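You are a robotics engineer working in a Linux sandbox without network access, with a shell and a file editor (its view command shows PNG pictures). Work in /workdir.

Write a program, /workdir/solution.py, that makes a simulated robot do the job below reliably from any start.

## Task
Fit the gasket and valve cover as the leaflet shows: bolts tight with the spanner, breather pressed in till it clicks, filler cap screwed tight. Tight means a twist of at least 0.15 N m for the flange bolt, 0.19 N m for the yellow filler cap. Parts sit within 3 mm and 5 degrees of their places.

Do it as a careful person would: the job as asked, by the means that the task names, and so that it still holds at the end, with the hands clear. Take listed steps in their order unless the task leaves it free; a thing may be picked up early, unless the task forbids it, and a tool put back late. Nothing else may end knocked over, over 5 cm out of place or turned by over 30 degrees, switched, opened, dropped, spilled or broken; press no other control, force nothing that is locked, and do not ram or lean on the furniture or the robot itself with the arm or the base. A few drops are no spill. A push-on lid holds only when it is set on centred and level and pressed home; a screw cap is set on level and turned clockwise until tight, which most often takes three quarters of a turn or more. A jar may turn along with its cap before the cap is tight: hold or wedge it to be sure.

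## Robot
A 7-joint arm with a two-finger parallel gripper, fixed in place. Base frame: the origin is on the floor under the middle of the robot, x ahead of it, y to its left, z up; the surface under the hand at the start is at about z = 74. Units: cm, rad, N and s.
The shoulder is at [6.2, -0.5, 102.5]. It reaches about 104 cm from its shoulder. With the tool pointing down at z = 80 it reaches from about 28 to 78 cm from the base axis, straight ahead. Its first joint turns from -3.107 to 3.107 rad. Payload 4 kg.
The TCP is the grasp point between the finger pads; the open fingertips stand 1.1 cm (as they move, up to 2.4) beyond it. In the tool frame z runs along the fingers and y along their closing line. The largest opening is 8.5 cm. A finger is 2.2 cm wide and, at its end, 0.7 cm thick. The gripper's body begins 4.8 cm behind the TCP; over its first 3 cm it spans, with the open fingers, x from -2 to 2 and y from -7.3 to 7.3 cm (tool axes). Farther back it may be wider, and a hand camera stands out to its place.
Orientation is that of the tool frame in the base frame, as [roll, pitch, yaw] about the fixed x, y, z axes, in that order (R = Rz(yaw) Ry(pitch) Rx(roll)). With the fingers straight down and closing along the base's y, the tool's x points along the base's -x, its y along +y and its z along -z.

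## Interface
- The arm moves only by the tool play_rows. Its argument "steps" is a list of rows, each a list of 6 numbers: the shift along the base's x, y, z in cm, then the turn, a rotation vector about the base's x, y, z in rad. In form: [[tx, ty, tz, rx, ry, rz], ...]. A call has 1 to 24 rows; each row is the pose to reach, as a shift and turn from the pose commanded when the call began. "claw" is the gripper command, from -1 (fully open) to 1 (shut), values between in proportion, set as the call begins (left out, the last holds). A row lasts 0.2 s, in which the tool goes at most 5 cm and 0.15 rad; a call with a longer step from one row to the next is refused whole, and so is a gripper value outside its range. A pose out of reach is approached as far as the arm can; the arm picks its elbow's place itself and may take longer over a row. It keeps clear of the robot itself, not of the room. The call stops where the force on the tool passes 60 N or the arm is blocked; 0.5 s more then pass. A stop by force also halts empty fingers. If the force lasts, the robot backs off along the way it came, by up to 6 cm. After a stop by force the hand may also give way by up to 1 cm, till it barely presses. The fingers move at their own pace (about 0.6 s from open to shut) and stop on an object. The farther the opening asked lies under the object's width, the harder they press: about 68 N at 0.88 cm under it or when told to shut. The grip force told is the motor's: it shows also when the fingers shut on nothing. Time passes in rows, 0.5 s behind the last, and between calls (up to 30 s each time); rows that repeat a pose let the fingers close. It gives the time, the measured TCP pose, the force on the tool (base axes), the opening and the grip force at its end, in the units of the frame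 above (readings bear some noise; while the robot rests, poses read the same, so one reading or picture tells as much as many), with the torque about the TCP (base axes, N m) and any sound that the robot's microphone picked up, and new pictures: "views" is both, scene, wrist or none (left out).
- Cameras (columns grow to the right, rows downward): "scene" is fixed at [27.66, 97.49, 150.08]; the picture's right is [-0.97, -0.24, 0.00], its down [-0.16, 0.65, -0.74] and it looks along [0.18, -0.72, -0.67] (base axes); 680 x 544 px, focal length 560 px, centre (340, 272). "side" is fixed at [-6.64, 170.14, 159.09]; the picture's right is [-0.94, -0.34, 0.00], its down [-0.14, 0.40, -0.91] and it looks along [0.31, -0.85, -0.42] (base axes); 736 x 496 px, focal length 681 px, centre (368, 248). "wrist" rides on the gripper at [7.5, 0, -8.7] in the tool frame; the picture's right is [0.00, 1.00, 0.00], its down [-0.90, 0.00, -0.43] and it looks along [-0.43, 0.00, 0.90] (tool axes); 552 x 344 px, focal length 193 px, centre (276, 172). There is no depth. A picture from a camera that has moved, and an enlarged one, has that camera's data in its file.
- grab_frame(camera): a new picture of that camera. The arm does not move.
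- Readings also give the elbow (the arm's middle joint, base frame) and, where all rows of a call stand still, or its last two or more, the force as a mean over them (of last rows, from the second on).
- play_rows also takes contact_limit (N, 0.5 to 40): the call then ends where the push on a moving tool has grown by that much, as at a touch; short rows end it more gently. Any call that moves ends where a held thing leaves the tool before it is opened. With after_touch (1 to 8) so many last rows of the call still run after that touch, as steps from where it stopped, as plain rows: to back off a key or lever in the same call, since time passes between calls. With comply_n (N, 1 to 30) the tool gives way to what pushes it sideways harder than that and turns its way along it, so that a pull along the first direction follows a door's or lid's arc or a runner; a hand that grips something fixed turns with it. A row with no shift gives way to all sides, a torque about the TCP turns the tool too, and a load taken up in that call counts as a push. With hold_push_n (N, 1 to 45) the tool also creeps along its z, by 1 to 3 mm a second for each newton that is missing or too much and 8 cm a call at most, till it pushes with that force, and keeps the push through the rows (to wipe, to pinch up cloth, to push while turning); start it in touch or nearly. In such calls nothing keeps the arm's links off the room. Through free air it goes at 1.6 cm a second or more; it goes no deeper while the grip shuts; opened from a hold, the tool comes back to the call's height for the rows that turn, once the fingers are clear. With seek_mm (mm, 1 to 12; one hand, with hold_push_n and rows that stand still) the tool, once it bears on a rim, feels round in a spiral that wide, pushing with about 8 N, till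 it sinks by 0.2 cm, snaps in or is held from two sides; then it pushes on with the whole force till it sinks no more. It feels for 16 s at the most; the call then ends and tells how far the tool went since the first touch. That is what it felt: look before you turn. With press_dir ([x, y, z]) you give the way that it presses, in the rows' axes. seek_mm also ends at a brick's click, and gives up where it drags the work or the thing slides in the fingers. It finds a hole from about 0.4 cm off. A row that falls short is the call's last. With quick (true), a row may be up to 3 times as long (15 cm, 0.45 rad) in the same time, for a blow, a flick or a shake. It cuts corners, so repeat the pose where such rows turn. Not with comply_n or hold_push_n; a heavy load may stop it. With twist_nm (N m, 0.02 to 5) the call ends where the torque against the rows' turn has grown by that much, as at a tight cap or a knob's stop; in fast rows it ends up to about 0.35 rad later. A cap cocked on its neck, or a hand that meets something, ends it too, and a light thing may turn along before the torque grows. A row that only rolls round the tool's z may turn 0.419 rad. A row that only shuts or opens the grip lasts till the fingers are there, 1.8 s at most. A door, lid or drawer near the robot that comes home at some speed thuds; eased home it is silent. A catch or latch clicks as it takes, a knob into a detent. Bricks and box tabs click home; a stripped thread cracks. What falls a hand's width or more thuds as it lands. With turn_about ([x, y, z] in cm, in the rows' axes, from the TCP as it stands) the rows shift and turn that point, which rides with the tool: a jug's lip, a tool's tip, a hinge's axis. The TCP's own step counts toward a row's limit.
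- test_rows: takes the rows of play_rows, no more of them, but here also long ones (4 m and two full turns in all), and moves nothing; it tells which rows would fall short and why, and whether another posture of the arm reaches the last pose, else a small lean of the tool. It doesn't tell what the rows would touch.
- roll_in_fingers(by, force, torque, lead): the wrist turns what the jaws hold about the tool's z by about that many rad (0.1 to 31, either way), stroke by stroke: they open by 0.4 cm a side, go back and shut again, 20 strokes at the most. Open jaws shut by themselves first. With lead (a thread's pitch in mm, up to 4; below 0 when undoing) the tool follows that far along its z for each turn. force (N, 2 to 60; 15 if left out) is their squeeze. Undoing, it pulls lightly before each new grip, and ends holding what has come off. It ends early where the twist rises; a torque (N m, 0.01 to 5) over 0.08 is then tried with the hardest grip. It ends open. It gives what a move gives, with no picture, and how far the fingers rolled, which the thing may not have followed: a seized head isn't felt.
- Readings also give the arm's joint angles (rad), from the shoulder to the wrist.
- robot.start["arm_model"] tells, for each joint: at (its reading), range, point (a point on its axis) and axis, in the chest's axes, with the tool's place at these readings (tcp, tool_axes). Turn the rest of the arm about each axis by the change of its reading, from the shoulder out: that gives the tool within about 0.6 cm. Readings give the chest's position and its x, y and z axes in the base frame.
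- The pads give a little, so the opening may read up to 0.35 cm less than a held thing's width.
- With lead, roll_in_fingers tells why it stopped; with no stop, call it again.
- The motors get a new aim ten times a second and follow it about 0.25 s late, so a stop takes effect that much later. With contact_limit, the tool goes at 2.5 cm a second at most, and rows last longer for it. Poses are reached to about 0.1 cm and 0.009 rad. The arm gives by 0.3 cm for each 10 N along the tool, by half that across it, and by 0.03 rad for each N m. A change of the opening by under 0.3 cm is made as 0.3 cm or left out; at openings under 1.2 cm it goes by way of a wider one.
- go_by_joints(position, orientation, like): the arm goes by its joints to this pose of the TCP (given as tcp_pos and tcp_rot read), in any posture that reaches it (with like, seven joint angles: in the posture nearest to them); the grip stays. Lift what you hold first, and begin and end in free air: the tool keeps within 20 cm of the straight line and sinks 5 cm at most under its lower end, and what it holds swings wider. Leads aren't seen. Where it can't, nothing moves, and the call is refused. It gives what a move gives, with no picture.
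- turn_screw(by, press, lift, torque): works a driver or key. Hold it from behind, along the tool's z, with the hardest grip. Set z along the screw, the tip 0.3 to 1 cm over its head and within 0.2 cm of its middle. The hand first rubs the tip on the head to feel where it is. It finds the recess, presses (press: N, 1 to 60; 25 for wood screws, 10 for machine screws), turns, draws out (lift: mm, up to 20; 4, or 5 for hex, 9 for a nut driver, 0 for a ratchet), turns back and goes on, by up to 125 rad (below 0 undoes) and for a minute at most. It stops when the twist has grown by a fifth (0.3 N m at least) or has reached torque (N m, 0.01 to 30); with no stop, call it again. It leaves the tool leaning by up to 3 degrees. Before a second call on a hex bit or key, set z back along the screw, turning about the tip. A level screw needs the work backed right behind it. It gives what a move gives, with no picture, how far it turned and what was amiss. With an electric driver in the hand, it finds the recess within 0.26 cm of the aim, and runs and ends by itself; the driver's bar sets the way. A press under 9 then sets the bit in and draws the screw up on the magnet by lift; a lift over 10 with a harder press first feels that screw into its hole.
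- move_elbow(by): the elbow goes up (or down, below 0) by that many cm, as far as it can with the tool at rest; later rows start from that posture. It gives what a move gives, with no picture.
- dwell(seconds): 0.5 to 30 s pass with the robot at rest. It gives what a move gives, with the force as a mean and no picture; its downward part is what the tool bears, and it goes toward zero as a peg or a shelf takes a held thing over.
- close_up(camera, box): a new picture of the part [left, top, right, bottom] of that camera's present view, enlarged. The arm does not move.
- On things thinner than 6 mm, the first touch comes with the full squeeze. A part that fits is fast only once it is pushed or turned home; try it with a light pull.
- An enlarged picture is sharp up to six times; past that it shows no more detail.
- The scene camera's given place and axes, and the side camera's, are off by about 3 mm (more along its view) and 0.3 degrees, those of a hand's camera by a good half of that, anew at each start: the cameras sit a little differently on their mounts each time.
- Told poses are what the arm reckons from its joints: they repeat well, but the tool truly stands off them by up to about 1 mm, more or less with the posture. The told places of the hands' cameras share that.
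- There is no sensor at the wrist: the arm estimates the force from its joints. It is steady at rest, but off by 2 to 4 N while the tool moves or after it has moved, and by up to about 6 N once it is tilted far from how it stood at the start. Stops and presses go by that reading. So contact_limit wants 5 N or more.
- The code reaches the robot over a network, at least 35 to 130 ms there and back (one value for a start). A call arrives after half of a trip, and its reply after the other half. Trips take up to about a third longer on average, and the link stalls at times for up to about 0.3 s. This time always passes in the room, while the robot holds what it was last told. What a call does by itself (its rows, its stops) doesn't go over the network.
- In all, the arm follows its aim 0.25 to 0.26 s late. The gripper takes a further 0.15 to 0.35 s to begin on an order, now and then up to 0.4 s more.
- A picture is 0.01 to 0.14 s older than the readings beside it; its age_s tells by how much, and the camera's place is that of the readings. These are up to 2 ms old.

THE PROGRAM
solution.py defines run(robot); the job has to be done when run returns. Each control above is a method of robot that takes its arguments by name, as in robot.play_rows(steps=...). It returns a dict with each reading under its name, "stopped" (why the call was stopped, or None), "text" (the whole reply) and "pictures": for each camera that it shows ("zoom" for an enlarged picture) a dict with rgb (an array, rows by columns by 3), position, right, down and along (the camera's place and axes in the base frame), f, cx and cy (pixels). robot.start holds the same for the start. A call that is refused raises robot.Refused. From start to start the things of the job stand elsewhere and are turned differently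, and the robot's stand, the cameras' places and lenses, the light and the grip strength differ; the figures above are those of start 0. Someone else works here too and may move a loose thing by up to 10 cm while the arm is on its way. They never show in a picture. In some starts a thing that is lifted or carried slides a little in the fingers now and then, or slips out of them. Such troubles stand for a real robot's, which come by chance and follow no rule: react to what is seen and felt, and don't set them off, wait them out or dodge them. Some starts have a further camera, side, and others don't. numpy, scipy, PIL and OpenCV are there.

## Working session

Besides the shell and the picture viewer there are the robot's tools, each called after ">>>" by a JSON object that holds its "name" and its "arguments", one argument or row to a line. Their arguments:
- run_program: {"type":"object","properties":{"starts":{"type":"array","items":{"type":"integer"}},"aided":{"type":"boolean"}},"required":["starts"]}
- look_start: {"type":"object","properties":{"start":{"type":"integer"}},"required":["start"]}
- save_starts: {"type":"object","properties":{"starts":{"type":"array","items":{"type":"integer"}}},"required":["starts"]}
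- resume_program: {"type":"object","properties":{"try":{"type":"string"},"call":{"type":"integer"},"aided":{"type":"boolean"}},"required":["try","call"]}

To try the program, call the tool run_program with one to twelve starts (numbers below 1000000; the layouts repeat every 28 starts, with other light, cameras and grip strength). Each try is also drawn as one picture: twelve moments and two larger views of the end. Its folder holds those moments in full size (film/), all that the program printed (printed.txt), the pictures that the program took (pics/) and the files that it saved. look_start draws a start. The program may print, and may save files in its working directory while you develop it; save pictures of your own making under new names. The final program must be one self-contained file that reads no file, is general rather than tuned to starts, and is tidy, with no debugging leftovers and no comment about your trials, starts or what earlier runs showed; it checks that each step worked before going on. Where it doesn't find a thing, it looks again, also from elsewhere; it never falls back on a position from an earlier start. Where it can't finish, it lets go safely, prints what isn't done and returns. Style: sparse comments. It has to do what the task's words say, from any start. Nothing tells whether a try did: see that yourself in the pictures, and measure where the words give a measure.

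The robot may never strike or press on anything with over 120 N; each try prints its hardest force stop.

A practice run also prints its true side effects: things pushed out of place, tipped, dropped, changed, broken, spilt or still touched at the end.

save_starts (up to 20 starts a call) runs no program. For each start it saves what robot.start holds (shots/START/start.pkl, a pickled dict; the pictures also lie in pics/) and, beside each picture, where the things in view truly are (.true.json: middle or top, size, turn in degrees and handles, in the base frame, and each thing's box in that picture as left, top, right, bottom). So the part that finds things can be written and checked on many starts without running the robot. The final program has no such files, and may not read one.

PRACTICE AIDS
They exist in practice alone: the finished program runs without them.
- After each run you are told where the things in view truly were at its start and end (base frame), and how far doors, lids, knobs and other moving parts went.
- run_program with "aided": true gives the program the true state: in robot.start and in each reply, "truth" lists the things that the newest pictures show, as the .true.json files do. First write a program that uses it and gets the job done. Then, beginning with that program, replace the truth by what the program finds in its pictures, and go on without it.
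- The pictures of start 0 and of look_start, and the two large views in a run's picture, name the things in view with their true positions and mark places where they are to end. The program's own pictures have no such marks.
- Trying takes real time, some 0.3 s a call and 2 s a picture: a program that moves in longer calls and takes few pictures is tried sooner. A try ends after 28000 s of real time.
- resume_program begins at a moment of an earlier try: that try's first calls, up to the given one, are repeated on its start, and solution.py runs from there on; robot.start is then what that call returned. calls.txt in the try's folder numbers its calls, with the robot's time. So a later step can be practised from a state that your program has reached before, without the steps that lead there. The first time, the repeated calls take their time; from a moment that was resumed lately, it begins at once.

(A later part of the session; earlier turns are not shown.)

```bash
cd /workdir && cat src/d_parts.py src/e_see.py src/g_holds.py
```

```text
# ---------------------------------------------------------------- how the things look

BENCH_COLOUR = np.array([0.430, 0.333, 0.237])


def ramp(x, zero, one):
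    return np.clip((x - zero) / (one - zero), 0, 1)


def hues(rgb):
    """Logarithms of red over green and of green over blue."""
    c = np.log(cv2.GaussianBlur(rgb.astype(np.float32), (0, 0), 0.6) + 3)
    return c[..., 0] - c[..., 1], c[..., 1] - c[..., 2]


def greenness(rgb):
    u, v = hues(rgb)
    return v - u


def brightness(rgb):
    level = cv2.GaussianBlur(rgb.astype(np.float32).mean(-1), (0, 0), 0.5)
    return level / (np.percentile(level[::4, ::4], 75) + 1)


def green_cue(rgb):
    u, v = hues(rgb)
    return ramp(u, -0.12, -0.35) * (v > -0.05)


def yellow_cue(rgb):
    u, v = hues(rgb)
    return ramp(1 - 1.5 * np.exp(-v), 0.0, 0.3) * ramp(v - 1.3 * u, 0.02, 0.2)


def grey_cue(rgb):
    u, v = hues(rgb)
    return ramp(np.abs(u) + np.abs(v), 0.5, 0.15)


def steel_cue(rgb):
    """Grey, and a shade greener than the cover's alloy."""
    return grey_cue(rgb) * (1 + 15 * np.clip(cv2.blur(greenness(rgb), (3, 3)), -0.05, 0.06))


def metal_cue(rgb):
    return grey_cue(rgb) * ramp(brightness(rgb), 0.25, 0.5)


def black_cue(rgb):
    return grey_cue(rgb) * ramp(brightness(rgb), 0.95, 0.65)


def cork_cue(rgb):
    u, v = hues(rgb)
    return ramp(u + v, 0.66, 0.82) * ramp(v - u, 0.0, 0.1) * ramp(v - u, 0.5, 0.35)


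def hole_cue(rgb):
    return -1.2 * np.log(brightness(rgb) + 0.35)


def dark_cue(rgb):
    u, v = hues(rgb)
    return 2 * hole_cue(rgb) - np.abs(u) - np.abs(v)


def finger_cue(rgb):
    return 2.0 * np.dstack(hues(rgb) + (0.5 * np.log(brightness(rgb) + 0.5),))


def any_edge(rgb):
    return 3.5 * np.dstack(hues(rgb) + (np.log(brightness(rgb) + 0.4),))


# ---------------------------------------------------------------- the things' shapes, in cm

def finger_pieces(width, pose):
    h, tip, pieces = width / 2, fingertip(width), []
    arc = np.linspace(0, np.pi / 2, 5)
    edge = [(s * (0.65 + 0.45 * np.cos(a)), tip - 0.45 + 0.45 * np.sin(a)) for s in (-1, 1) for a in arc]
    edge += [(-1.1, tip - 3.75), (1.1, tip - 3.75)]
    for side in (np.array([1, -1, 1]), np.ones(3)):
        pieces += [side * [(x, y, z) for x, z in edge for y in (h, h + 0.65)],
                   side * np.vstack([cuboid((-0.75, h + 0.6, tip - 4), (0.75, h + 1.3, tip - 1.2)),
                                     cuboid((-0.75, h + 0.6, tip - 4), (0.75, h + 1.1, tip - 0.65))]),
                   side * cuboid((-1.4, h + 0.1, tip - 6.5), (1.4, h + 3.3, tip - 4.2)),
                   side * cuboid((-2.0, h + 0.1, tip - 8.0), (2.0, h + 1.4, tip - 3.8))]
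    return [pose(piece) for piece in pieces]


BOLT_HOLES = np.array([[-6.4, 9.5], [6.4, -5.5], [-6.4, -9.5], [6.4, 5.5]])


def ears(low, high, radius=1.15):
    return [np.vstack([post(x, y, [(low, radius), (high, radius)], 24),
                       cuboid((0.7 * x, y - 0.95, low), (x, y + 0.95, high))]) for x, y in BOLT_HOLES]


HEAD_HEIGHT = 7.8
HEAD = Shape([cuboid((-5.5, -13, -6.5), (5.5, 13, 0), 0.2)] + ears(-2.0, 0, 1.12), metal_cue,
             [circle([x, y, 0], 0.37) for x, y in BOLT_HOLES], hole_cue)

GASKET_THICK = 0.3
GASKET = Shape([cuboid((-5.4, -12.9, 0), (-4.05, 12.9, 0.3)) * s for s in ([1, 1, 1], [-1, 1, 1])]
               + [cuboid((-5.4, 11.35, 0), (5.4, 12.9, 0.3)) * s for s in ([1, 1, 1], [1, -1, 1])]
               + ears(0, 0.3, 1.17), any_edge)

BOSS_HEIGHT = 3.4
FILLER = np.array([0.0, 8.1, 4.4])
GROMMET = np.array([0.0, -8.6, 4.0])
COVER = Shape([cuboid((-4.55, -11.8, 0), (4.55, 11.8, 3.4), 0.2), cuboid((-5.4, -12.9, 0), (5.4, 12.9, 0.5), 0.15),
               cuboid((-2, -4.3, 3), (2, 3.7, 5.4), 0.2), post(*FILLER[:2], [(3, 2.1), (FILLER[2], 2.05)])]
              + ears(0, BOSS_HEIGHT, 1.12), metal_cue,
              [circle([x, y, BOSS_HEIGHT], 0.39) for x, y in BOLT_HOLES] + [circle(GROMMET, 1.03)], hole_cue)

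# A bolt's x runs from the underside of its flange to its tip, the breather's from its shoulder down its spigot.
BOLT = Shape([rod([(-0.82, 0.574), (-0.1, 0.574)], 6), rod([(-0.12, 0.66), (0, 0.66)]),
              rod([(0, 0.28), (4.2, 0.28), (4.3, 0.19)])], yellow_cue)
BOLT_HEAD = Shape(BOLT.pieces[:2], yellow_cue)
BREATHER = Shape([rod([(-2.0, 0.92), (0, 0.92)]), rod([(0, 0.585), (1.05, 0.585), (1.2, 0.47)]),
                  rod([(-3.0, 0.43), (-1.9, 0.43)]), rod([(-3.4, 0.41), (-2.97, 0.515)])], dark_cue)

CAP_RIM = np.array([(2.4 + 0.2 * np.cos(6 * a)) * heading(a) for a in np.radians(np.arange(-30, 31, 6))] + [(0, 0, 0)])
CAP = Shape([np.vstack([CAP_RIM + Z * 1.02, CAP_RIM + Z * 2.08]) @ rot(Z * k * np.pi / 3) for k in range(6)]
            + [cuboid((-2.14, -0.56, 2), (2.14, 0.56, 3.38), 0.2), post(0, 0, [(0, 1.35), (0.25, 1.58), (1.1, 1.58)])],
            yellow_cue)


def face(outline):
    return np.array([(x, y, 0.0) for x, y in outline])


# The spanner's sides mirror the bench, so only its top counts. Its origin lies between the jaws, its shaft along -x.
JAW_ANGLE = np.radians(15)
JAWS = [face(o) * [1, s, 1] @ rot(Z * JAW_ANGLE).T for s in (-1, 1) for o in (
    [(-1.24, 0), (-1.24, 0.54), (-0.47, 1.02), (-0.47, 0)], [(-0.47, 0.3), (-0.47, 1.02), (-0.22, 0.52)],
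    [(-0.47, 0.52), (-0.47, 1.02), (0.24, 1.06), (0.82, 0.77), (0.89, 0.52)])]
SPANNER = Shape(JAWS + [face([(-14.1, -0.3), (-14.1, 0.3), (-1.1, 0.5), (-1.1, -0.5)]), circle([-14.8, 0, 0], 0.77)],
                steel_cue)

# The leaflet's upper corner, from the middle of its foot.
LEAFLET = np.array([12.7, 21.0, 27.7])

BLOCK = Shape(rims=[circle([0, y, 0], 0.35) for y in (-6, -2, 2, 6)], rim_cue=hole_cue)

TABLE = 74.0
FLAT_FREEDOM = (1.0, 1.0, 0, 0, 0, 0.25)
ABOUT, OVER = Pose(R=rot(Z * np.pi)), Pose(R=rot(X * np.pi))


class Part:
    """A loose thing: its shape, what makes it stand out, how well it must fit, and the ways it usually lies."""

    def __init__(self, name, shape, cue, sure, rests, count=1):
        self.name, self.shape, self.cue, self.sure, self.rests, self.count = name, shape, cue, sure, rests, count
        _, self.breadth, self.size = np.sort(np.ptp(shape.points, axis=0))
        self.large = self.size > 20
        self.round = shape in (BOLT, BREATHER)
        self.freedom = np.add(FLAT_FREEDOM, (0, 0, 0, 0.4 * (shape is BOLT), 0, 0))
        self.askew = self.freedom + (0, 0, 0.3, 0.08 * (shape not in (SPANNER, BREATHER)), 0.08, 0)
        self.skin, self.normals = skin(shape.pieces, 240 if self.large else 120)
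        self.specks = np.column_stack([self.skin, np.zeros(len(self.skin))])

    def twins(self, pose):
        """The poses in which it would show much the same outline."""
        turns = np.arange(12) * np.pi / 6 if self.shape is CAP else (0, np.pi)
        sides = (Pose(), OVER) if self.shape in (CAP, SPANNER) else (Pose(),)
        middle = Pose(self.shape.middle * (X + Z))
        return [pose * middle * side * Pose(R=rot(Z * a)) * middle.inv() for side in sides for a in turns]

    def plain(self, pose):
        """The pose without a roll that makes no difference or cannot be seen."""
        if self.shape is GASKET:
            return pose if pose.R[2, 2] > 0 else pose * Pose(GASKET_THICK * Z) * OVER
        if not self.round and self.shape is not SPANNER:
            return pose
        x = pose.R[:, 0]
        y = unit(np.cross(Z, x) + 1e-6 * pose.R[:, 1]) * (1 if self.round else np.sign(pose.R[2, 2]))
        return Pose(pose.p, np.column_stack([x, y, np.cross(x, y)]))

    def apart(self, a, b):
        """How far the thing's ends lie apart between two poses."""
        points = self.shape.points * (X if self.round else 1)
        return np.linalg.norm(a(points) - b(points), axis=1).max()

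    def boxes(self, pose):
        return [(pose, piece.min(0), piece.max(0)) for piece in self.shape.pieces + self.shape.rims[-1:]]


gasket = Part("gasket", GASKET, cork_cue, 0.5, [Pose(Z * (TABLE + z)) for z in (1.4, HEAD_HEIGHT, 0)])
cover = Part("cover", COVER, metal_cue, 0.5, [Pose(Z * TABLE)])
bolt = Part("bolt", BOLT, yellow_cue, 0.7, [Pose(Z * (TABLE + 0.66), rot(Y * 0.09))], len(BOLT_HOLES))
spanner = Part("spanner", SPANNER, grey_cue, 0.55,
               [Pose(Z * (TABLE + z)) * side for z in (2.03, 0.48) for side in (Pose(), OVER)])
breather = Part("breather", BREATHER, black_cue, 0.6, [Pose(Z * (TABLE + 0.93))])
cap = Part("filler cap", CAP, yellow_cue, 0.75, [Pose(Z * TABLE)])
PARTS = (gasket, cover, bolt, spanner, breather, cap)


# ---------------------------------------------------------------- seeing

def find_plate(views):
    """The green plate under the cylinder head, its x pointing away from the robot; or None."""
    step, half = 0.5, (80, 100)
    frame = Pose([30, 0, TABLE + 0.8])
    plans = [view.plan(frame, half, step) for view in views]
    green = np.mean([green_cue(rgb) * seen for rgb, seen in plans], 0).astype(np.float32)
    gx, gy = np.meshgrid(*[np.arange(-44, 45) * step] * 2)
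    best, found = 0.12, None
    for yaw in np.radians(np.arange(0, 180, 3)):
        u, v = np.abs(gx * np.cos(yaw) + gy * np.sin(yaw)), np.abs(gy * np.cos(yaw) - gx * np.sin(yaw))
        rim = (u < 9) & (v < 14) & ((u > 5.4) | (v > 12.7))
        kernel = np.where(rim, 1.0, -1.0 * ((u < 12) & (v < 17))) / rim.sum()
        _, score, _, spot = cv2.minMaxLoc(cv2.filter2D(green, -1, kernel, borderType=cv2.BORDER_CONSTANT))
        if score > best:
            p = frame(np.r_[np.array(spot) * step - half, 0])
            best, found = score, flat(p, bearing(p) + wrap(yaw - bearing(p), np.pi))
    return found


def find_leaflet(view, top):
    """The leaflet's stand behind the head, or None."""
    white = (grey_cue(view.rgb) * brightness(view.rgb)).astype(np.float32)
    along = np.linspace(-0.9, 0.9, 12)
    border = np.array([(a, s) for a in along for s in (-1, 1)] + [(s, a) for a in along for s in (-1, 1)])
    outward = np.trunc(border) * [0.025, 0.035]
    places = np.stack(np.meshgrid(np.arange(10, 34, 0.7), np.arange(-22, 22, 0.7), [0]), -1).reshape(-1, 1, 3)
    best, found = 0.2, None
    for yaw in np.arange(-0.4, 0.41, 0.03):
        inner, outer = (sample(white, view.project(top(places + flat(ORIGIN, yaw)(
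            np.outer(b[:, 0], LEAFLET * Y) + np.outer(b[:, 1] + 1, LEAFLET * (X + Z) / 2)))))
            for b in (border - outward, border + outward))
        score = np.clip(inner - outer, -0.6, 0.6).mean(1)
        if score.max() > best:
            best, found = score.max(), top * flat(places[score.argmax(), 0], yaw)
    say('leaflet', best)  # DEV
    return found


def calibrate(finger_fits, block_fits):
    """The hand camera's true place against its told one, and the pose of the block that it saw."""
    block = block_fits[0].pose
    wobble = np.array([0.03] * 3 + [0.0008] * 3)
    prior = np.r_[[0.2] * 3, [0.004] * 3, 1, 1, 0.3, 1e-4, 1e-4, 0.1, np.tile(wobble, len(block_fits))]

    def misses(x):
        x = x * prior
        poses = [f.edges[0].view.tool for f in finger_fits]
        poses += [block * nudge(x[6:12]) * nudge(d) for d in x[12:].reshape(-1, 6)]
        out = [x / prior]
        for fit, pose in zip(finger_fits + block_fits, poses):
            for e in fit.edges:
                moved = e.view.pose * (e.view.told * nudge(x[:6])).inv() * pose
                good = np.sqrt(e.weight) * (np.abs(e.misses(fit.pose)) < 1.5)
                out.append(e.misses(moved) * good * 6 / np.sqrt(len(good) + 20))
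        return np.concatenate(out)

    x = least_squares(misses, np.zeros(len(prior)), diff_step=1e-4, method="lm").x * prior
    return nudge(x[:6]), block * nudge(x[6:12])


def find(view, part, area, hiding=()):
    """The fits of what looks like the part in a view, lying in area (frame, half sizes)."""
    shape = part.shape
    fits = []
    for score, pose in spot(view, shape, part.rests[0], part.cue, area, hiding, part.count + 1):
        if score < 0.3:
            break
        fit = max((Fit([view], shape, pose.turned(Z * a, pose(shape.middle)), part.freedom,
                       1.5 if part is cover else 0.5, hiding) for a in (0, np.pi)), key=lambda f: f.quality)
        fit.score = score * fit.quality
        if fit.quality > 0.4:
            fits.append(fit)
    return fits


def coloured(views, part, pose):
    """The share of a part's upper faces that shows its colour."""
    places = [view.project(pose(part.skin[part.normals[:, 2] > 0.9])) for view in views]
    return np.concatenate([lookup(part.cue(view.rgb), uv)[view.inside(uv)] for view, uv in zip(views, places)]).mean()


def lettering(views, pose):
    """What speaks for or against the filler cap lying so, by the dark print where it would bear its word."""
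    word = pose * Pose([0, 1.3, 2.1])
    facing, view = max(((unit(view.pose.p - word.p) @ word.R[:, 2], view) for view in views), key=lambda v: v[0])
    red = view.plan(word, (0.9, 0.4), 0.03)[0][..., 0]
    return (facing > 0.6) * (min(np.mean(red < 0.6 * np.percentile(red, 75)), 0.3) - 0.12)


def identify(views, part, guesses, hiding):
    """The best fit of a part near any of the guesses, whichever way round it lies."""
    def best(poses, reach):
        fits = [Fit(views, part.shape, pose, part.askew, reach, hiding) for pose in poses]
        return max(fits, key=lambda fit: fit.quality + (part is cap and lettering(views, fit.pose)))

    rough = best([twin for guess in guesses for twin in part.twins(guess)], 1.5 if part is cover else 0.6)
    return best(part.twins(rough.pose), 0.4)


def hexagon(view, middle, across):
    """The bearing of a corner of the level hexagon at middle."""
    step, half = 0.01, 1.0
    level = np.log(view.plan(Pose(middle), (half, half), step)[0] + 20.0)
    gx, gy = (gaussian_filter(level, (1.4, 1.4, 0), order=o) for o in ((0, 1, 0), (1, 0, 0)))
    tensor = gaussian_filter(((gx + 1j * gy) ** 2).sum(2), 1.0)
    tensor = np.dstack([tensor.real, tensor.imag]).astype(np.float32)
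    facing = np.repeat(np.pi / 6 + np.arange(6) * np.pi / 3, 9)
    points = (across / 2 + 1j * np.tile(np.linspace(-0.25, 0.25, 9), 6)) * np.exp(1j * facing)

    def clarity(centres, yaw, scale):
        at = (np.reshape(centres, (-1, 1)) + scale * points * np.exp(1j * yaw)) / step
        seen = sample(tensor, np.dstack([at.real, at.imag]) + round(half / step))
        edge = seen[..., 0] * np.cos(2 * (facing + yaw)) + seen[..., 1] * np.sin(2 * (facing + yaw))
        return np.log1p(np.sqrt(np.maximum(edge, 0)) / 0.015).mean(1)

    grid = np.arange(-0.04, 0.041, 0.02)
    centres = (grid + 1j * grid[:, None]).ravel()
    tries = [(yaw, scale) for yaw in np.arange(0, np.pi / 3, 0.04) for scale in (0.97, 1.0, 1.03)]
    scores = np.array([clarity(centres, *t) for t in tries])
    k, c = np.unravel_index(scores.argmax(), scores.shape)
    x = np.r_[centres[c].real, centres[c].imag, tries[k]]
    return minimize(lambda x: -clarity(x[0] + 1j * x[1], *x[2:])[0], x, method="Nelder-Mead",
                    options=dict(initial_simplex=np.vstack([x, x + 0.012 * np.eye(4)]), xatol=5e-4)).x[2]


# ---------------------------------------------------------------- ways to hold things

UPRIGHT = rot(Y * np.pi / 2)
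HOVER = 4.0


def pinch(at, yaw, lean, width):
    """The tool pose whose pads reach down to the point at, the hand leaning towards its camera."""
    pose = down(ORIGIN, yaw).turned(np.cross(Z, heading(yaw)) * lean)
    middle, corner = pose([[0.65 * np.clip(k * lean, -1, 1), 0, fingertip(width) - 0.45] for k in (1.2, 1e3)])
    return pose.shifted(at - np.r_[middle[:2], corner[2] - 0.45])


def between_pads(point, width, depth):
    return abs(point[0]) < 0.9 and point[2] < fingertip(width) - depth


class Hold:
    """tool is the grasp in the thing's frame, held the thing in the tool's frame once the jaws have squared it.

    A hold that is not direct serves only to lay the thing down somewhere better.
    """

    def __init__(self, tool, width, gape, cost, squared=None, direct=True):
        self.tool, self.width, self.gape, self.cost, self.direct = tool, width, gape, cost, direct
        self.held = (squared or tool).inv()


def gasket_holds():
    walls = [(x, y, side * np.pi / 2, 1.35, cost + (side * y > 0)) for side in (-1, 1)
             for x, y, cost in ((-4.72, 4.3, 0), (-4.72, -4.3, 0), (4.72, 0, 1))]
    ends = [(0, y, yaw, 1.55, 3) for y in (-12.1, 12.1) for yaw in (0, np.pi)]
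    for (x, y, yaw, width, cost), lean in product(walls + ends, (0, -0.3, 0.3, -0.6)):
        direct = abs(lean) < 0.4 and cost < 3
        yield Hold(pinch([x, y, -0.1], yaw, lean, width), width, 3.0, cost + 3 * abs(lean), direct=direct)
        yield Hold(pinch([x, y, 0.07], yaw, lean, width), width, width + 0.9, 2 + cost + 5 * abs(lean), direct=direct)


def cover_holds():
    for lean in np.radians([0, -8, 8, -16, 16, -24, 24, -32, 32, -40, -48]):
        for quarter in range(4):
            width, gape, cost = (4.0, 6.2, 0) if quarter % 2 else (8.0, FULLY_OPEN, 2.5)
            yield Hold(pinch([0, -0.3, 3.65], quarter * np.pi / 2, lean, width), width, gape, cost + 3 * abs(lean))


def cap_holds():
    for yaw, lean, skew in product((0, np.pi), (0, -0.25, 0.25, -0.5, 0.5, -0.75), (0, 0.35, -0.35)):
        square = pinch([0, 0, 2.3], yaw, lean, 1.2)
        yield Hold(flat(ORIGIN, skew) * square, 1.2, 3.0 + 2 * abs(skew), 2 * abs(lean) + 3 * abs(skew), square)
    for k, lean in product(range(12), np.arange(-11, 13) * np.pi / 12):
        width, tool = (4.6, 5.15)[k % 2], pinch(ORIGIN, k * np.pi / 6, lean, 5)
        tool = tool.shifted(1.55 * Z - tool(Z * (fingertip(width) - 0.75)))
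        yield Hold(tool, width, width + 1.6, 1.5 + k % 2 + 2 * abs(lean), direct=abs(lean) < 0.8)


def spanner_holds():
    for side in (Pose(), OVER):
        for x, lean in ((-5.2, 0.0), (-5.2, 0.3), (-5.2, 0.45), (-5.2, 0.6), (-7.4, -0.35), (-9.0, -0.55), (-9.0, -0.75)):
            yield Hold(side * pinch([x, 0, -0.71], 0, lean, 0.9), 0.9, 2.6, abs(lean))
        for x, yaw, lean, depth, gape in product((-7.4, -5.2, -9.8, -2.8, -12.4), (0, np.pi),
                                                 (0, -0.3, 0.3, -0.6, 0.6), (0.7, 0.41), (2.6, 1.7)):
            yield Hold(side * pinch([x, 0, -depth], yaw, lean, 0.8), 1.0 + 0.03 * x, gape,
                       4 + 0.3 * abs(x + 7) + 2 * abs(lean) - depth - gape, direct=False)


def rod_holds(sites, ends):
    """Holds across a bolt or breather at sites (x of the pads, x of what they pinch, width, depths), and between its ends.

    The direct ones are at the first site, with the camera on the side that will be up.
    """
    rolls = [0.1, -0.1, 0.2, -0.2] + list(np.arange(1, 12) * np.pi / 6)
    turns = [(skew, 0) for skew in (0, 0.3, -0.3, 0.6, -0.6)] + [(0, roll) for roll in rolls]
    for (k, (x, pinched, width, depths)), yaw, lean in product(enumerate(sites), (np.pi, 0),
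                                                               (1.25, 0.85, 0.5, 0.25, 0.05, -0.25, -0.5, -0.75)):
        place = x + (k == 0) * np.sign(x) * 0.3 * np.sin(2 * abs(lean))
        for depth in depths[:1 if lean > 0.5 else None]:
            square = pinch([place, 0, -depth], yaw, lean, width)
            cost = 0.8 * abs(lean - 0.3) + 4 * (depths[0] - depth) + 1.5 * (k > 0) + (lean > 0.5)
            if k and not between_pads(square.inv()(X * pinched), width, 0.1):
                continue
            for (skew, roll), room in product(turns, (1.3, 0.7)):
                if not (k and abs(skew) > 0.3) and (roll < 0.3 or (depth, room) == (depths[0], 1.3)):
                    yield Hold(Pose(R=rot(X * roll)) * square.turned(Z * skew, X * place), width,
                               room + 2.2 * np.tan(abs(skew)) + width / np.cos(skew),
                               cost + 4 * abs(skew) + 8 * min(abs(roll), 0.3) + 1.3 - room,
                               square, direct=k == 0 and yaw > 0 and lean > 0)
    length = ends[1] - ends[0]
    for yaw, aside, lean, depth in product((-np.pi / 2, np.pi / 2), (0, -0.35, 0.35, -0.65, 0.65),
                                           (0, -0.12, 0.12, -0.25, 0.25, -0.37, 0.37, -0.5, 0.5, -0.75), (0.5, 0.28, 0.12)):
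        tool = pinch([sum(ends) / 2, aside, -depth], yaw, lean, length)
        if between_pads(tool.inv().p, length, 0.03):
            yield Hold(tool, length, length + 1.3, 3.5 + abs(lean) + 2 * abs(aside) - depth, direct=False)


HOLDS = {part: sorted(holds, key=lambda hold: hold.cost) for part, holds in (
    (gasket, gasket_holds()), (cover, cover_holds()), (cap, cap_holds()), (spanner, spanner_holds()),
    (bolt, rod_holds([(1.3, 1.3, 0.58, (0.42, 0.3, 0.18)), (3.0, 3.0, 0.58, (0.28, 0.14)), (4.2, 3.7, 0.58, (0.2, 0.12)),
                      (-0.7, -0.1, 1.22, (0.55, 0.35))], (-0.83, 4.3))),
    (breather, rod_holds([(-1.45, -1.0, 1.9, (0.75, 0.5, 0.25)), (-3.4, -3.0, 1.0, (0.7, 0.3)),
                          (1.35, 0.75, 1.17, (0.7, 0.3))], (-3.4, 1.2))))}


def way_out(tool):
    """The steepest direction in which the fingers pass by what is between them."""
    return unit(Z - tool.R[:, 1] * tool.R[2, 1])


def ease(pose, obstacles, widths, rise=HOVER, clearance=0.04):
    """How awkward it is to come down to pose, and the posture above it; None if it cannot be done."""
    if pose.R[2, 2] > 0.1 or abs(pose.R[2, 1]) > 0.85:
        return None
    spheres, up = np.vstack([hand_spheres(round(w, 1)) for w in widths]), way_out(pose)
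    needed = clearance + 0.6 * ramp(spheres[:, 2], 0.0, -7.0)
    tips = spheres[spheres[:, 2] > 0]
    if obstacles.gaps(carried(pose, tips)).min() < clearance:
        return None
    gaps = obstacles.gaps(carried(pose, spheres)) - needed
    q = posture(pose) if gaps.min() >= 0 else None
    above = None if q is None else follow(q, between(pose, pose.shifted(rise * up), 2))
    if above is None or obstacles.to_arm(q, HAND_BODY) < 0.6 or obstacles.to_arm(above, spheres) < 0.3:
        return None
    passing = min(obstacles.gaps(carried(pose.shifted(d * up), tips)).min() for d in (0.35, rise / 2))
    tight = max(1.0 - gaps[spheres[:, 2] < -2].min(), 0) + 4 * max(0.35 - passing, 0)
    return (max(awkwardness(q), awkwardness(above)) + tight, above) if passing > min(clearance, 0) else None


def easiest(goals, held, obstacles, widths, **options):
    """The goal to which a held thing is brought most easily, as (cost, goal, posture above it); or None."""
    ways = [(ease(goal * held.inv(), obstacles, widths, **options), goal) for goal in goals]
    return min(((way[0], goal, way[1]) for way, goal in ways if way), key=lambda w: w[0], default=None)


def choose_hold(holds, thing, obstacles, onward, **options):
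    """The best of the holds as (cost, hold, posture above it), or None; onward gives a hold's later cost, or None."""
    best, feasible = None, 0
    for hold in holds:
        if best and hold.cost >= best[0] or feasible > 15:
            break
        way = ease(thing * hold.tool, obstacles, (hold.width, hold.gape), **options)
        later = way and onward(hold, obstacles)
        feasible += later is not None
        if later is not None and (not best or hold.cost + way[0] + later < best[0]):
            best = hold.cost + way[0] + later, hold, way[1]
    return best


def touches(points):
    """Tool poses that rest the shut fingertips on any of the points, the most upright first."""
    tilts = [ORIGIN] + [lean * heading(k * np.pi / 4) for lean in (0.2, 0.45, 0.75) for k in range(8)]
    for tilt, point, k in product(tilts, points, range(12)):
        pose = down(ORIGIN, bearing(point) + k * np.pi / 6).turned(tilt)
        tips = pose(hand_spheres(0)[:, :3]) - 0.33 * Z
        yield pose.shifted(point - tips[tips[:, 2] < tips[:, 2].min() + 0.1].mean(0))


def upright_at(point):
    return [Pose(point, rot(Z * a) @ UPRIGHT) for a in np.radians(np.arange(0, 360, 15))]
```

```bash
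cd /workdir && cat src/i_job.py
```

```text
# ---------------------------------------------------------------- the job

BOLT_TWIST, CAP_TWIST = 0.5, 0.6
BOLT_TIP = np.array([4.3, 0, 0])
THREAD, PITCH, CAP_PITCH = 0.55, 0.1, 0.4
HEX_TOP, HEX_ACROSS = 0.83, 0.98
JAW_HEIGHT, JAW_THICK = 0.88, 0.48
STANDOFF, ENGAGED = 2.0, 0.25
NOTCH = np.radians(5)


def jaws_of(pose, up):
    """The frame of a spanner's jaws, whichever side of it is up: x out of their mouth, z towards up."""
    return pose * flat(ORIGIN, JAW_ANGLE) * (Pose() if pose.R[:, 2] @ up > 0 else OVER)


def jaws_at(centre, slope, yaw, off):
    """The jaws drawn off a bolt's centre, the shaft rising by slope."""
    return flat(centre - off * heading(yaw), yaw).turned(np.cross(Z, heading(yaw)) * slope, centre)


def stroke_start(first, corner):
    """The earliest yaw of a swing at which the jaws fit a head that has a corner at that bearing."""
    return first + 0.05 - (first + 0.05 - corner) % (np.pi / 3)


class Job:
    def __init__(self, robot):
        self.arm = Arm(robot)
        self.bench = Bench(self.arm)
        self.hand = Hand(self.arm, self.bench)
        self.spanner_way, self.corners, self.jaw_height, self.cap_turns = None, {}, JAW_HEIGHT, 0.0

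    @property
    def mouths(self):
        return self.bench.fitted[cover][0](np.column_stack([BOLT_HOLES, np.full(len(BOLT_HOLES), BOSS_HEIGHT)]))

    def fix(self, part, thing, seat):
        self.bench.loose[part].remove(thing)
        self.bench.fitted[part].append(seat)

    def unfix(self, part, why):
        self.bench.lost[part] = self.bench.fitted[part].pop().p
        return Trouble("the %s %s" % (part.name, why))

    def seat(self, part):
        return self.bench.head.shifted(GASKET_THICK * Z * (part is cover))

    def seated(self, part):
        """Looks whether the gasket or the cover lies on its seat, and takes note."""
        bench, seat = self.bench, self.seat(part)
        bench.loose[part], bench.fitted[part] = [seat], []
        bench.lost.pop(part, None)
        views = bench.ear_views(seat.shifted(BOSS_HEIGHT * Z * (part is cover)))
        free = Fit(views, part.shape, seat, (0.5, 0.5, 0.3, 0.05, 0.05, 0.03), 0.5, finest=0.15).pose
        level = Fit(views, part.shape, flat(free.p, free.yaw).at_height(seat.p[2]), FLAT_FREEDOM, 0.2, finest=0.15)
        say('laid', part.name, seat.inv() * free, seat.inv() * level.pose, level.quality, coloured(views, part, seat), part.apart(level.pose, seat), part.apart(free, level.pose), dev_err(part, level.pose), tru(part.name))  # DEV
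        there = level.quality > 0.45 and coloured(views, part, level.pose) > 0.5
        if there and part.apart(level.pose, seat) < 0.25 and part.apart(free, level.pose) < 0.9:
            self.fix(part, seat, level.pose)
        return bool(bench.fitted[part])

    def fell_home(self, part):
        return np.linalg.norm((self.bench.lost.get(part, ORIGIN) - self.bench.head.p)[:2]) < 3 and self.seated(part)

    def lay_gasket(self):
        hand, seat = self.hand, self.seat(gasket)
        if self.fell_home(gasket):
            return
        hand.take(gasket, towards([seat.shifted(Z)]))
        hand.carry([seat.shifted(Z)])
        goal = seat * Pose(0.7 * Z, rot(np.cross(seat.inv()(self.arm.pose.p) * X, Z) * 0.013))
        hand.steer(goal.shifted(Z))
        hand.lower(goal, 6)
        hand.release(2.0)
        if not self.seated(gasket):
            raise Trouble("the gasket does not lie on its seat")

    def lay_cover(self):
        hand, seat = self.hand, self.seat(cover)
        if self.fell_home(cover):
            return
        hand.take(cover, towards([seat]))
        hand.carry([seat])
        hand.steer(seat.shifted(Z))
        left = hand.lower(seat, 10)
        say('lower', left)  # DEV
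        hand.release(hand.width + 2.2)
        if not self.seated(cover):
            raise Trouble("the cover does not lie on its seat")

    def stand_over(self, point, yaws, widths, skip, rise):
        """Brings the open fingers over point, as upright as the arm can; returns the pose with their tips on it."""
        arm, obstacles = self.arm, self.bench.obstacles(skip)
        back = np.cross(heading(bearing(point - SHOULDER)), Z)
        for lean in np.arange(0, 0.3, 0.02):
            poses = [down(point + Z * fingertip(widths[0]), yaw).turned(back * lean, point) for yaw in yaws]
            way = easiest(poses, Pose(), obstacles, widths, rise=rise)
            if way:
                say('over', lean, way[2])  # DEV
                arm.grip(widths[1])
                self.bench.go(way[1].shifted(rise * Z), way[2])
                return way[1]
        raise Trouble("the hand cannot get over a part")

    def feel_in(self):
        self.arm.play([self.arm.aim] * 3, hold_push_n=8, seek_mm=5, press_dir=[0, 0, -1])
        last()  # DEV
        self.hand.check()

    def withdraw(self, width):
        """Lets go of an upright part and backs off it."""
        self.arm.grip(width)
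        return self.hand.release(width, Z - 3 * self.arm.pose.R[:, 2])

    def insert_bolt(self, k):
        arm, bench, hand, mouth = self.arm, self.bench, self.hand, self.mouths[k]
        goals, standing = upright_at(mouth + 3.0 * Z), Pose(mouth + THREAD * Z, UPRIGHT)
        if np.linalg.norm((bench.lost.get(bolt, ORIGIN) - mouth)[:2]) < 3 and bench.look(mouth, 20):
            if Fit([arm.snap(mouth, margin=2.5)], BOLT_HEAD, standing, (0.4, 0.3, 0.3, 0.4, 0, 0), 0.4).quality > 0.5:
                del bench.lost[bolt]
                return bench.fitted[bolt].append(standing)
        hand.take(bolt, towards(goals, 2.0))
        goal = hand.carry(goals, 2.0, 3.0)
        hand.steer(goal.shifted(1.6 * Z), BOLT_TIP)
        say('aim', dev_err(bolt, hand.thing), (hand.thing(BOLT_TIP) - mouth))  # DEV
        if hand.lower(goal, 6, beyond=0) > 0.5:
            say('SEEK', hand.thing(BOLT_TIP) - mouth)  # DEV
            self.feel_in()
            if hand.thing.p[2] - goal.p[2] > 1.0 or np.linalg.norm((hand.thing.p - mouth)[:2]) > 0.7:
                raise Trouble("the bolt did not go into its hole")
        self.fix(bolt, self.withdraw(2.6), standing)

    def run_down(self, k):
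        """Turns a bolt in with a light grip, only as far as it runs freely."""
        arm, bolts, mouth = self.arm, self.bench.fitted[bolt], self.mouths[k]
        bolts[k] = Pose(mouth, UPRIGHT).at_height(bolts[k].p[2])
        pose = self.stand_over(bolts[k].p + 0.3 * Z, [bearing(mouth - SHOULDER) + 0.52], (HEX_ACROSS, 2.2), bolts[k], 2.0)
        upright, stops = pose.R[2, 2] < -0.9999, 0
        if arm.settle(pose, contact_limit=10):
            raise Trouble("the fingers did not get round the bolt's head")
        if arm.grip(HEX_ACROSS - 0.4) < HEX_ACROSS - 0.2:
            raise self.unfix(bolt, "does not stand in its hole")
        arm.grip(2.2)
        for _ in range(16 if upright else 60):
            twist = dict(torque=0.06, by=10.4 if upright else 1.05) if stops < 2 else dict(by=1.05)
            stop = arm.call("roll_in_fingers", force=7, lead=10 * PITCH, **twist)
            rolled = arm.reply["fingers rolled"]
            say('rolled', rolled, bool(stop))  # DEV
            sunk = min(rolled / (2 * np.pi) * PITCH, bolts[k].p[2] - mouth[2])
            bolts[k], pose = bolts[k].shifted(-sunk * Z), pose.shifted(-sunk * Z)
            stops = stops + 1 if stop and rolled < 0.7 else int(bool(stop))
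            if stops >= 2:
                arm.shift(2 * Z, contact_limit=25)
                if self.bolt_down(k):
                    bolts[k] = Pose(mouth, UPRIGHT)
                    return
            arm.settle(down(pose.p, arm.pose.yaw) if upright else pose, turn=0.14, contact_limit=25)
        raise Trouble("the bolt does not run down")

    def bolt_down(self, k):
        """Whether a bolt's flange is on its boss, by the turns it has made or else by its looks."""
        guess, boss = self.bench.fitted[bolt][k], self.mouths[k][2]
        if guess.p[2] < boss + 0.1:
            return True
        fit = Fit([self.arm.snap(guess.p, margin=2)], BOLT_HEAD, guess, (0.5, 0.06, 0.06, 0.4, 0, 0), 0.5)
        say('down?', guess.p[2] - boss, fit.pose.p[2] - boss, fit.quality)  # DEV
        return fit.pose.p[2] - boss < 0.4 * (guess.p[2] - boss)

    def fit_bolt(self, k):
        if len(self.bench.fitted[bolt]) == k:
            self.insert_bolt(k)
            if k == 0:
                self.seated(cover)
        if not self.bench.fitted[cover]:
            self.lay_cover()
        self.run_down(k)

    def swing_of(self, k, held, obstacles):
        """The best stretch through which the spanner can turn a bolt, as (cost, slope, first yaw, last yaw); or None."""
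        centre, tool = self.mouths[k] + JAW_HEIGHT * Z, jaws_of(held, -Z).inv()
        shaft = carried((tool * held).shifted(-0.23 * Z), balls(np.arange(-15.5, -1.9, 0.5), [-0.4, 0.4], [0], 0.38))
        swings = []
        for slope in (0.06, 0.13, 0.22):
            ways = []
            for yaw in np.arange(0, 2 * np.pi - 0.01, NOTCH):
                way = True
                for jaws in (jaws_at(centre, slope, yaw, off) for off in (0, STANDOFF)):
                    way = (way and obstacles.gaps(carried(jaws, shaft)).min() > 0
                           and ease(jaws * tool, obstacles, (1.0,), 2.0, 0.25))
                ways.append(way)
            for i, notches in product(range(len(ways)), (14, 13, 11, 9, 7, 5)):
                swing, first, end = (ways * 2)[i:i + notches + 1], (i + notches) * NOTCH, i * NOTCH
                if (all(swing) and np.abs(np.diff([way[1] for way in swing], axis=0)).max() < 1.2
                        and stroke_start(first, self.corners.get(k, first)) > end + 1.5 * NOTCH):
                    cost = max(way[0] for way in swing) + 5 * slope + 14 - notches + 8 * (notches < 13)
                    swings.append((cost, slope, first, end))
            if swings and min(swings)[0] < 6:
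                break
        return min(swings, default=None)

    def take_spanner(self, k):
        def onward(hold, obstacles):
            swings = [self.swing_of(n, hold.held, obstacles) for n in range(k, bolt.count)]
            return swings[0] and np.mean([swing[0] if swing else 25 for swing in swings])

        if self.spanner_way is None:
            self.spanner_way = sum((pose.R[:, 0] for pose in self.bench.loose[spanner]), ORIGIN)
        self.hand.take(spanner, onward)

    def return_spanner(self):
        bench, hand = self.bench, self.hand
        places = list(hand.free_places(spanner, None, None))
        if hand.part:
            hand.put_down([place for place in places if place.R[:, 0] @ self.spanner_way >= 0])
        for _ in range(3):
            thing = hand.locate(spanner, *bench.loose[spanner])
            if min(spanner.apart(thing, place) for place in places) < 2:
                return
            if not hand.move_aside(spanner, thing):
                hand.drag(spanner, thing)
        raise Trouble("the spanner is not back on its rest")

    def wielding(self, jaws):
        """The tool pose that puts the spanner's jaws there."""
        return jaws * jaws_of(self.hand.held, -Z).inv()

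    def twist(self, centre):
        return self.arm.torque[2] + np.cross(self.arm.pose.p - centre, self.arm.force)[2] / 100

    def bring_spanner(self, k):
        """Brings the spanner's jaws before a bolt; returns their slope and the yaws between which they can swing."""
        hand = self.hand
        for _ in range(5):
            planned = hand.planned
            swing = hand.part and self.swing_of(k, planned, self.bench.obstacles())
            if not swing or spanner.apart(planned, hand.gripped) > 2.5:
                if hand.part:
                    hand.let_go()
                self.take_spanner(k)
                continue
            _, slope, first, end = swing
            say('swing', np.array(swing))  # DEV
            jaws = jaws_at(self.mouths[k] + self.jaw_height * Z, slope, (first + end) / 2, STANDOFF)
            goal = hand.hover([self.wielding(jaws) * hand.held], 0.0, 2.0)
            hand.watch()
            if hand.planned is planned and not hand.steer(goal):
                return slope, first, end
        raise Trouble("the spanner cannot be brought to a bolt")

    def sight_bolt(self, k):
        """Sees the jaws and the bolt's head in one picture; returns the head's middle and the bearing of a corner."""
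        hand, mouth = self.hand, self.mouths[k]
        for _ in range(2):
            hand.check()
            view = self.arm.snap([hand.thing.p, mouth + JAW_HEIGHT * Z], margin=1.4)
            head = Fit([view], BOLT_HEAD, Pose(mouth, UPRIGHT), (0, 0.3, 0.3, 0.3, 0, 0), 0.35)
            if hand.sight([view]) and head.quality > 0.4:
                return head.pose.p + self.jaw_height * Z, hexagon(view, head.pose.p + HEX_TOP * Z, HEX_ACROSS)
            hand.watch()
        raise Trouble("the spanner's jaws are not seen before the bolt")

    def feel_height(self, k, jaws, yaw):
        """Rests the jaws' tips on the bolt's boss, since pictures tell their height only roughly."""
        arm, hand, boss = self.arm, self.hand, self.mouths[k][2]
        tips, over = np.array([0.8, 0, -JAW_THICK]), jaws(yaw, 1.45)
        resting = self.wielding(over.shifted((boss - over(tips)[2]) * Z)) * hand.held
        arm.shift(0.7 * Z)
        hand.steer(resting.shifted(0.9 * Z))
        hand.lower(resting, 6, beyond=0.5)
        touched = arm.pose
        arm.shift(0.5 * Z)
        arm.line(self.wielding(jaws(yaw, STANDOFF).shifted(0.2 * Z)))
        self.sight_bolt(k)
        self.jaw_height = JAW_HEIGHT - 0.05 + np.clip(jaws_of(touched * hand.held, Z)(tips)[2] - boss, -0.3, 0.5)
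        say('felt', self.jaw_height)  # DEV

    def engage(self, jaws, yaw):
        """Slides the jaws onto the head, swaying them from side to side where they butt on it."""
        arm, home = self.arm, self.wielding(jaws(yaw, ENGAGED))
        self.hand.steer(self.wielding(jaws(yaw, 1.6)) * self.hand.held)
        for sway in (0, 0.2, -0.3, 0.4):
            if sway:
                pressed, aside = arm.pose.shifted(0.25 * heading(yaw)), sway * np.cross(Z, heading(yaw))
                arm.play([pressed.shifted(aside * np.sin(a)) for a in np.linspace(0, 2 * np.pi, 22)], contact_limit=20)
            arm.line(home, step=0.2, contact_limit=10)
            say('engage', sway, jaws(yaw, 0).R.T @ (arm.pose.p - home.p), arm.force)  # DEV
            self.hand.check()
            if np.linalg.norm(arm.pose.p - home.p) < 0.3:
                return True
        return False

    def stroke(self, jaws, yaw, end):
        """Turns the bolt until it is tight or the swing ends; returns the yaw reached, and whether it is tight."""
        twists = [0.0] * 3
        for yaw in np.linspace(yaw, end, int((yaw - end) / NOTCH) + 2)[1:]:
            self.arm.play([self.wielding(jaws(yaw, ENGAGED))] * 3, twist_nm=0.8)
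            twists.append(self.twist(jaws(yaw, 0).p))
            tight = max(np.mean(twists[-3:]), twists[-1] / (1.2 if yaw == end else 2)) >= BOLT_TWIST
            if tight:
                break
        say('stroke', np.degrees([yaw, end]), np.round(twists[3:], 2))  # DEV
        yaw += 0.02 + 0.08 * np.clip(twists[-1], 0, 1)
        self.arm.play([self.wielding(jaws(yaw, ENGAGED))] * 3)
        return yaw, tight

    def tighten(self, k):
        """Takes strokes until two in a row, each with the spanner set on anew, meet the full twist."""
        arm, hand = self.arm, self.hand
        planned, firm = False, 0
        for n in range(16):
            if planned is not hand.planned:
                slope, first, end = self.bring_spanner(k)
                planned, yaw = hand.planned, (first + end) / 2
            centre, self.corners[k] = self.sight_bolt(k)
            start = stroke_start(first, self.corners[k])
            if start < end + 1.5 * NOTCH:
                planned = False
                arm.shift(2 * Z)
                continue
            back = np.r_[np.linspace(yaw, start, 14), start]
            if arm.play([self.wielding(jaws_at(centre, slope, a, STANDOFF)) for a in back]):
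                hand.check()
                raise Trouble("the spanner was stopped beside the bolt")
            centre, corner = self.sight_bolt(k)
            yaw = start + np.clip(wrap(corner - start, np.pi / 3) / 2, -0.05, 0.05)
            say('hex', centre - self.mouths[k], np.degrees([start, yaw]))  # DEV
            jaws = partial(jaws_at, centre, slope)
            engaged = self.engage(jaws, yaw)
            if engaged:
                yaw, tight = self.stroke(jaws, yaw, end)
                firm = firm + 1 if tight else 0
            arm.line(self.wielding(jaws(yaw, STANDOFF)), step=0.4)
            if firm == 2:
                arm.shift(2 * Z)
                return
            if not engaged or not firm and n % 4 == 3 or DEV.get('feel'):  # DEV
                self.feel_height(k, jaws, yaw)  # DEV
                continue  # DEV
            if not engaged or not firm and n % 4 == 3:
                self.feel_height(k, jaws, yaw)
        raise Trouble("the bolt did not come tight")

    def press(self):
        """Pushes down in small steps until the breather clicks or the push is as hard as it may be."""
        arm, start = self.arm, self.arm.force[2]
        for _ in range(20):
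            if "snap" in arm.heard or arm.force[2] - start > 46 or arm.play([arm.aim.shifted(-0.15 * Z)] * 3):
                break
        say('pressed', arm.heard, arm.force[2] - start, tru('breather'))  # DEV
        arm.shift(Z * 0.012 * max(arm.force[2] - start, 0), step=0.2)

    def insert_breather(self):
        arm, hand = self.arm, self.hand
        goals = upright_at(self.bench.fitted[cover][0](GROMMET))
        hand.take(breather, towards(goals))
        goal = hand.carry(goals, rise=3.0)
        hand.steer(goal.shifted(1.6 * Z), 1.2 * X)
        say('aim', dev_err(breather, hand.thing))  # DEV
        arm.heard = ""
        if hand.lower(goal, 6) > 1.1:
            self.feel_in()
        say('left', hand.thing.p - goal.p)  # DEV
        if hand.thing.p[2] - goal.p[2] > 1.15 or np.linalg.norm((hand.thing.p - goal.p)[:2]) > 0.7:
            raise Trouble("the breather did not go into its grommet")
        self.press()
        say("at", hand.thing.p - goal.p)  # DEV
        self.fix(breather, self.withdraw(hand.width + 1.4), goal)

    def fit_breather(self):
        """Presses the breather in from the grip, and from above where it has not clicked by then."""
        arm, fitted = self.arm, self.bench.fitted[breather]
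        if not fitted:
            self.insert_breather()
        if "snap" in arm.heard and not DEV.get('top'):  # DEV
            return  # DEV
        arm.heard = ""  # DEV
        if "snap" not in arm.heard:
            tip = fitted[0](-3.4 * X)
            pose = self.stand_over(tip, bearing(tip - SHOULDER) + np.array([0, 1.5, -1.5]), (0, 0), fitted[0], 2.0)
            arm.line(pose.shifted(-0.4 * Z), step=0.15, contact_limit=8)
            if arm.pose.p[2] > pose.p[2] - 0.3:
                self.press()
            height = arm.pose.p[2] - pose.p[2]
            say('top press', height)  # DEV
            arm.shift(2 * Z)
            if "snap" not in arm.heard and not -0.25 < height < 0.12:
                raise self.unfix(breather, "did not click in")

    def set_cap(self):
        hand = self.hand
        goals = [flat(self.bench.fitted[cover][0](FILLER - 0.2 * Z), yaw) for yaw in np.arange(12) * np.pi / 6]
        hand.take(cap, towards(goals, rise=2.0))
        goal = hand.carry(goals, rise=2.0)
        hand.steer(goal.shifted(0.7 * Z))
        left = hand.lower(goal, 6)
        say('aim', dev_err(cap, hand.thing), left)  # DEV
        self.fix(cap, hand.release(hand.width + 1.4, 2.8 * Z), goal)
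        self.cap_turns = 0.0

    def wind_cap(self, sense):
        """Turns the cap by its rib through one stroke, clockwise for a sense of 1; returns whether it came tight."""
        arm, fitted, twist = self.arm, self.bench.fitted[cap], 0.0
        arm.roll_to(1.07 * sense + wrap(arm.roll - 1.07 * sense, np.pi))
        if abs(arm.grip(0) - 1.2) > 0.3:
            raise self.unfix(cap, "is not on its neck")
        start = arm.roll
        if arm.roll_to(-sense * np.pi / 2, **(dict(hold_push_n=6, twist_nm=0.5) if sense > 0 else {})):
            last()  # DEV
            for _ in range(8):
                arm.play([arm.aim.turned(-0.02 * Z)] * 3)
                twist = arm.torque[2]
                if twist >= CAP_TWIST:
                    break
            arm.play([arm.pose] * 2)
        last(); say('wound', start - arm.roll, float(twist), tru('cap'))  # DEV
        self.cap_turns += (start - arm.roll) / (2 * np.pi)
        height = self.bench.fitted[cover][0](FILLER)[2] - 0.25 - CAP_PITCH * np.clip(self.cap_turns, 0, 1.5)
        fitted[0] = flat(arm.pose.p, arm.pose.yaw).at_height(height)
        arm.grip(5.6)
        arm.line(down(fitted[0].p + (2.35 + fingertip(1.2)) * Z, arm.aim.yaw))
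        return twist >= CAP_TWIST

    def fit_cap(self):
        arm, fitted = self.arm, self.bench.fitted[cap]
        if not fitted:
            self.set_cap()
        first = bearing(fitted[0].p - SHOULDER) + 1.07
        yaw = first + wrap(fitted[0].yaw - first, np.pi)
        if arm.settle(self.stand_over(fitted[0].p + 2.35 * Z, [yaw], (1.2, 5.6), fitted[0], 1.8), contact_limit=10):
            raise self.unfix(cap, "does not sit level")
        if not any(self.wind_cap(1) for _ in range(7)):
            raise self.unfix(cap, "does not come tight")
        if self.cap_turns < 0.5:
            for _ in range(3):
                self.wind_cap(-1)
            raise self.unfix(cap, "went on askew")
        arm.shift(2.2 * Z)

    def stand_clear(self):
        self.bench.look(self.bench.top([-10, 0, 0]), 42, self.bench.head.yaw)

    def steps(self):
        bolts = range(bolt.count)
        return ([("find the cylinder head", self.bench.find_head), ("find the parts", self.bench.survey),
                 ("lay the gasket", self.lay_gasket), ("lay the cover", self.lay_cover)]
                + [("put in bolt %d" % (k + 1), partial(self.fit_bolt, k)) for k in bolts]
                + [("tighten bolt %d" % (k + 1), partial(self.tighten, k)) for k in bolts]
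                + [("put the spanner back", self.return_spanner), ("press the breather in", self.fit_breather),
                   ("screw the filler cap on", self.fit_cap)])

    def attempt(self, name, step, tries=8):
        """Does a step, getting clear and beginning it anew after each mishap; returns whether it was done."""
        while tries > 0:
            for action in (step, self.hand.let_go):
                try:
                    action()
                except (Trouble, self.arm.robot.Refused) as trouble:
                    print("%s: %s" % (name, trouble))
                    dev_trouble(name, trouble)  # DEV
                    tries -= 4 if isinstance(trouble, Missing) else 1
                else:
                    if action is step:
                        return True
        return False


def run(robot):
    robot = DevRobot(robot)  # DEV
    job = Job(robot)
    steps = job.steps()
    steps = dev_steps(job, steps)  # DEV
    undone, halted = [], False
    for name, step in steps:
        if halted or not job.attempt(name, step):
            undone.append(name)
            halted = halted or "spanner" not in name or job.hand.part is not None
    if job.bench.leaflet and job.hand.part is None:
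        job.attempt("stand clear", job.stand_clear)
    print("Not done: " + ", ".join(undone) if undone else "Done.")
    dev_end(undone)  # DEV
```

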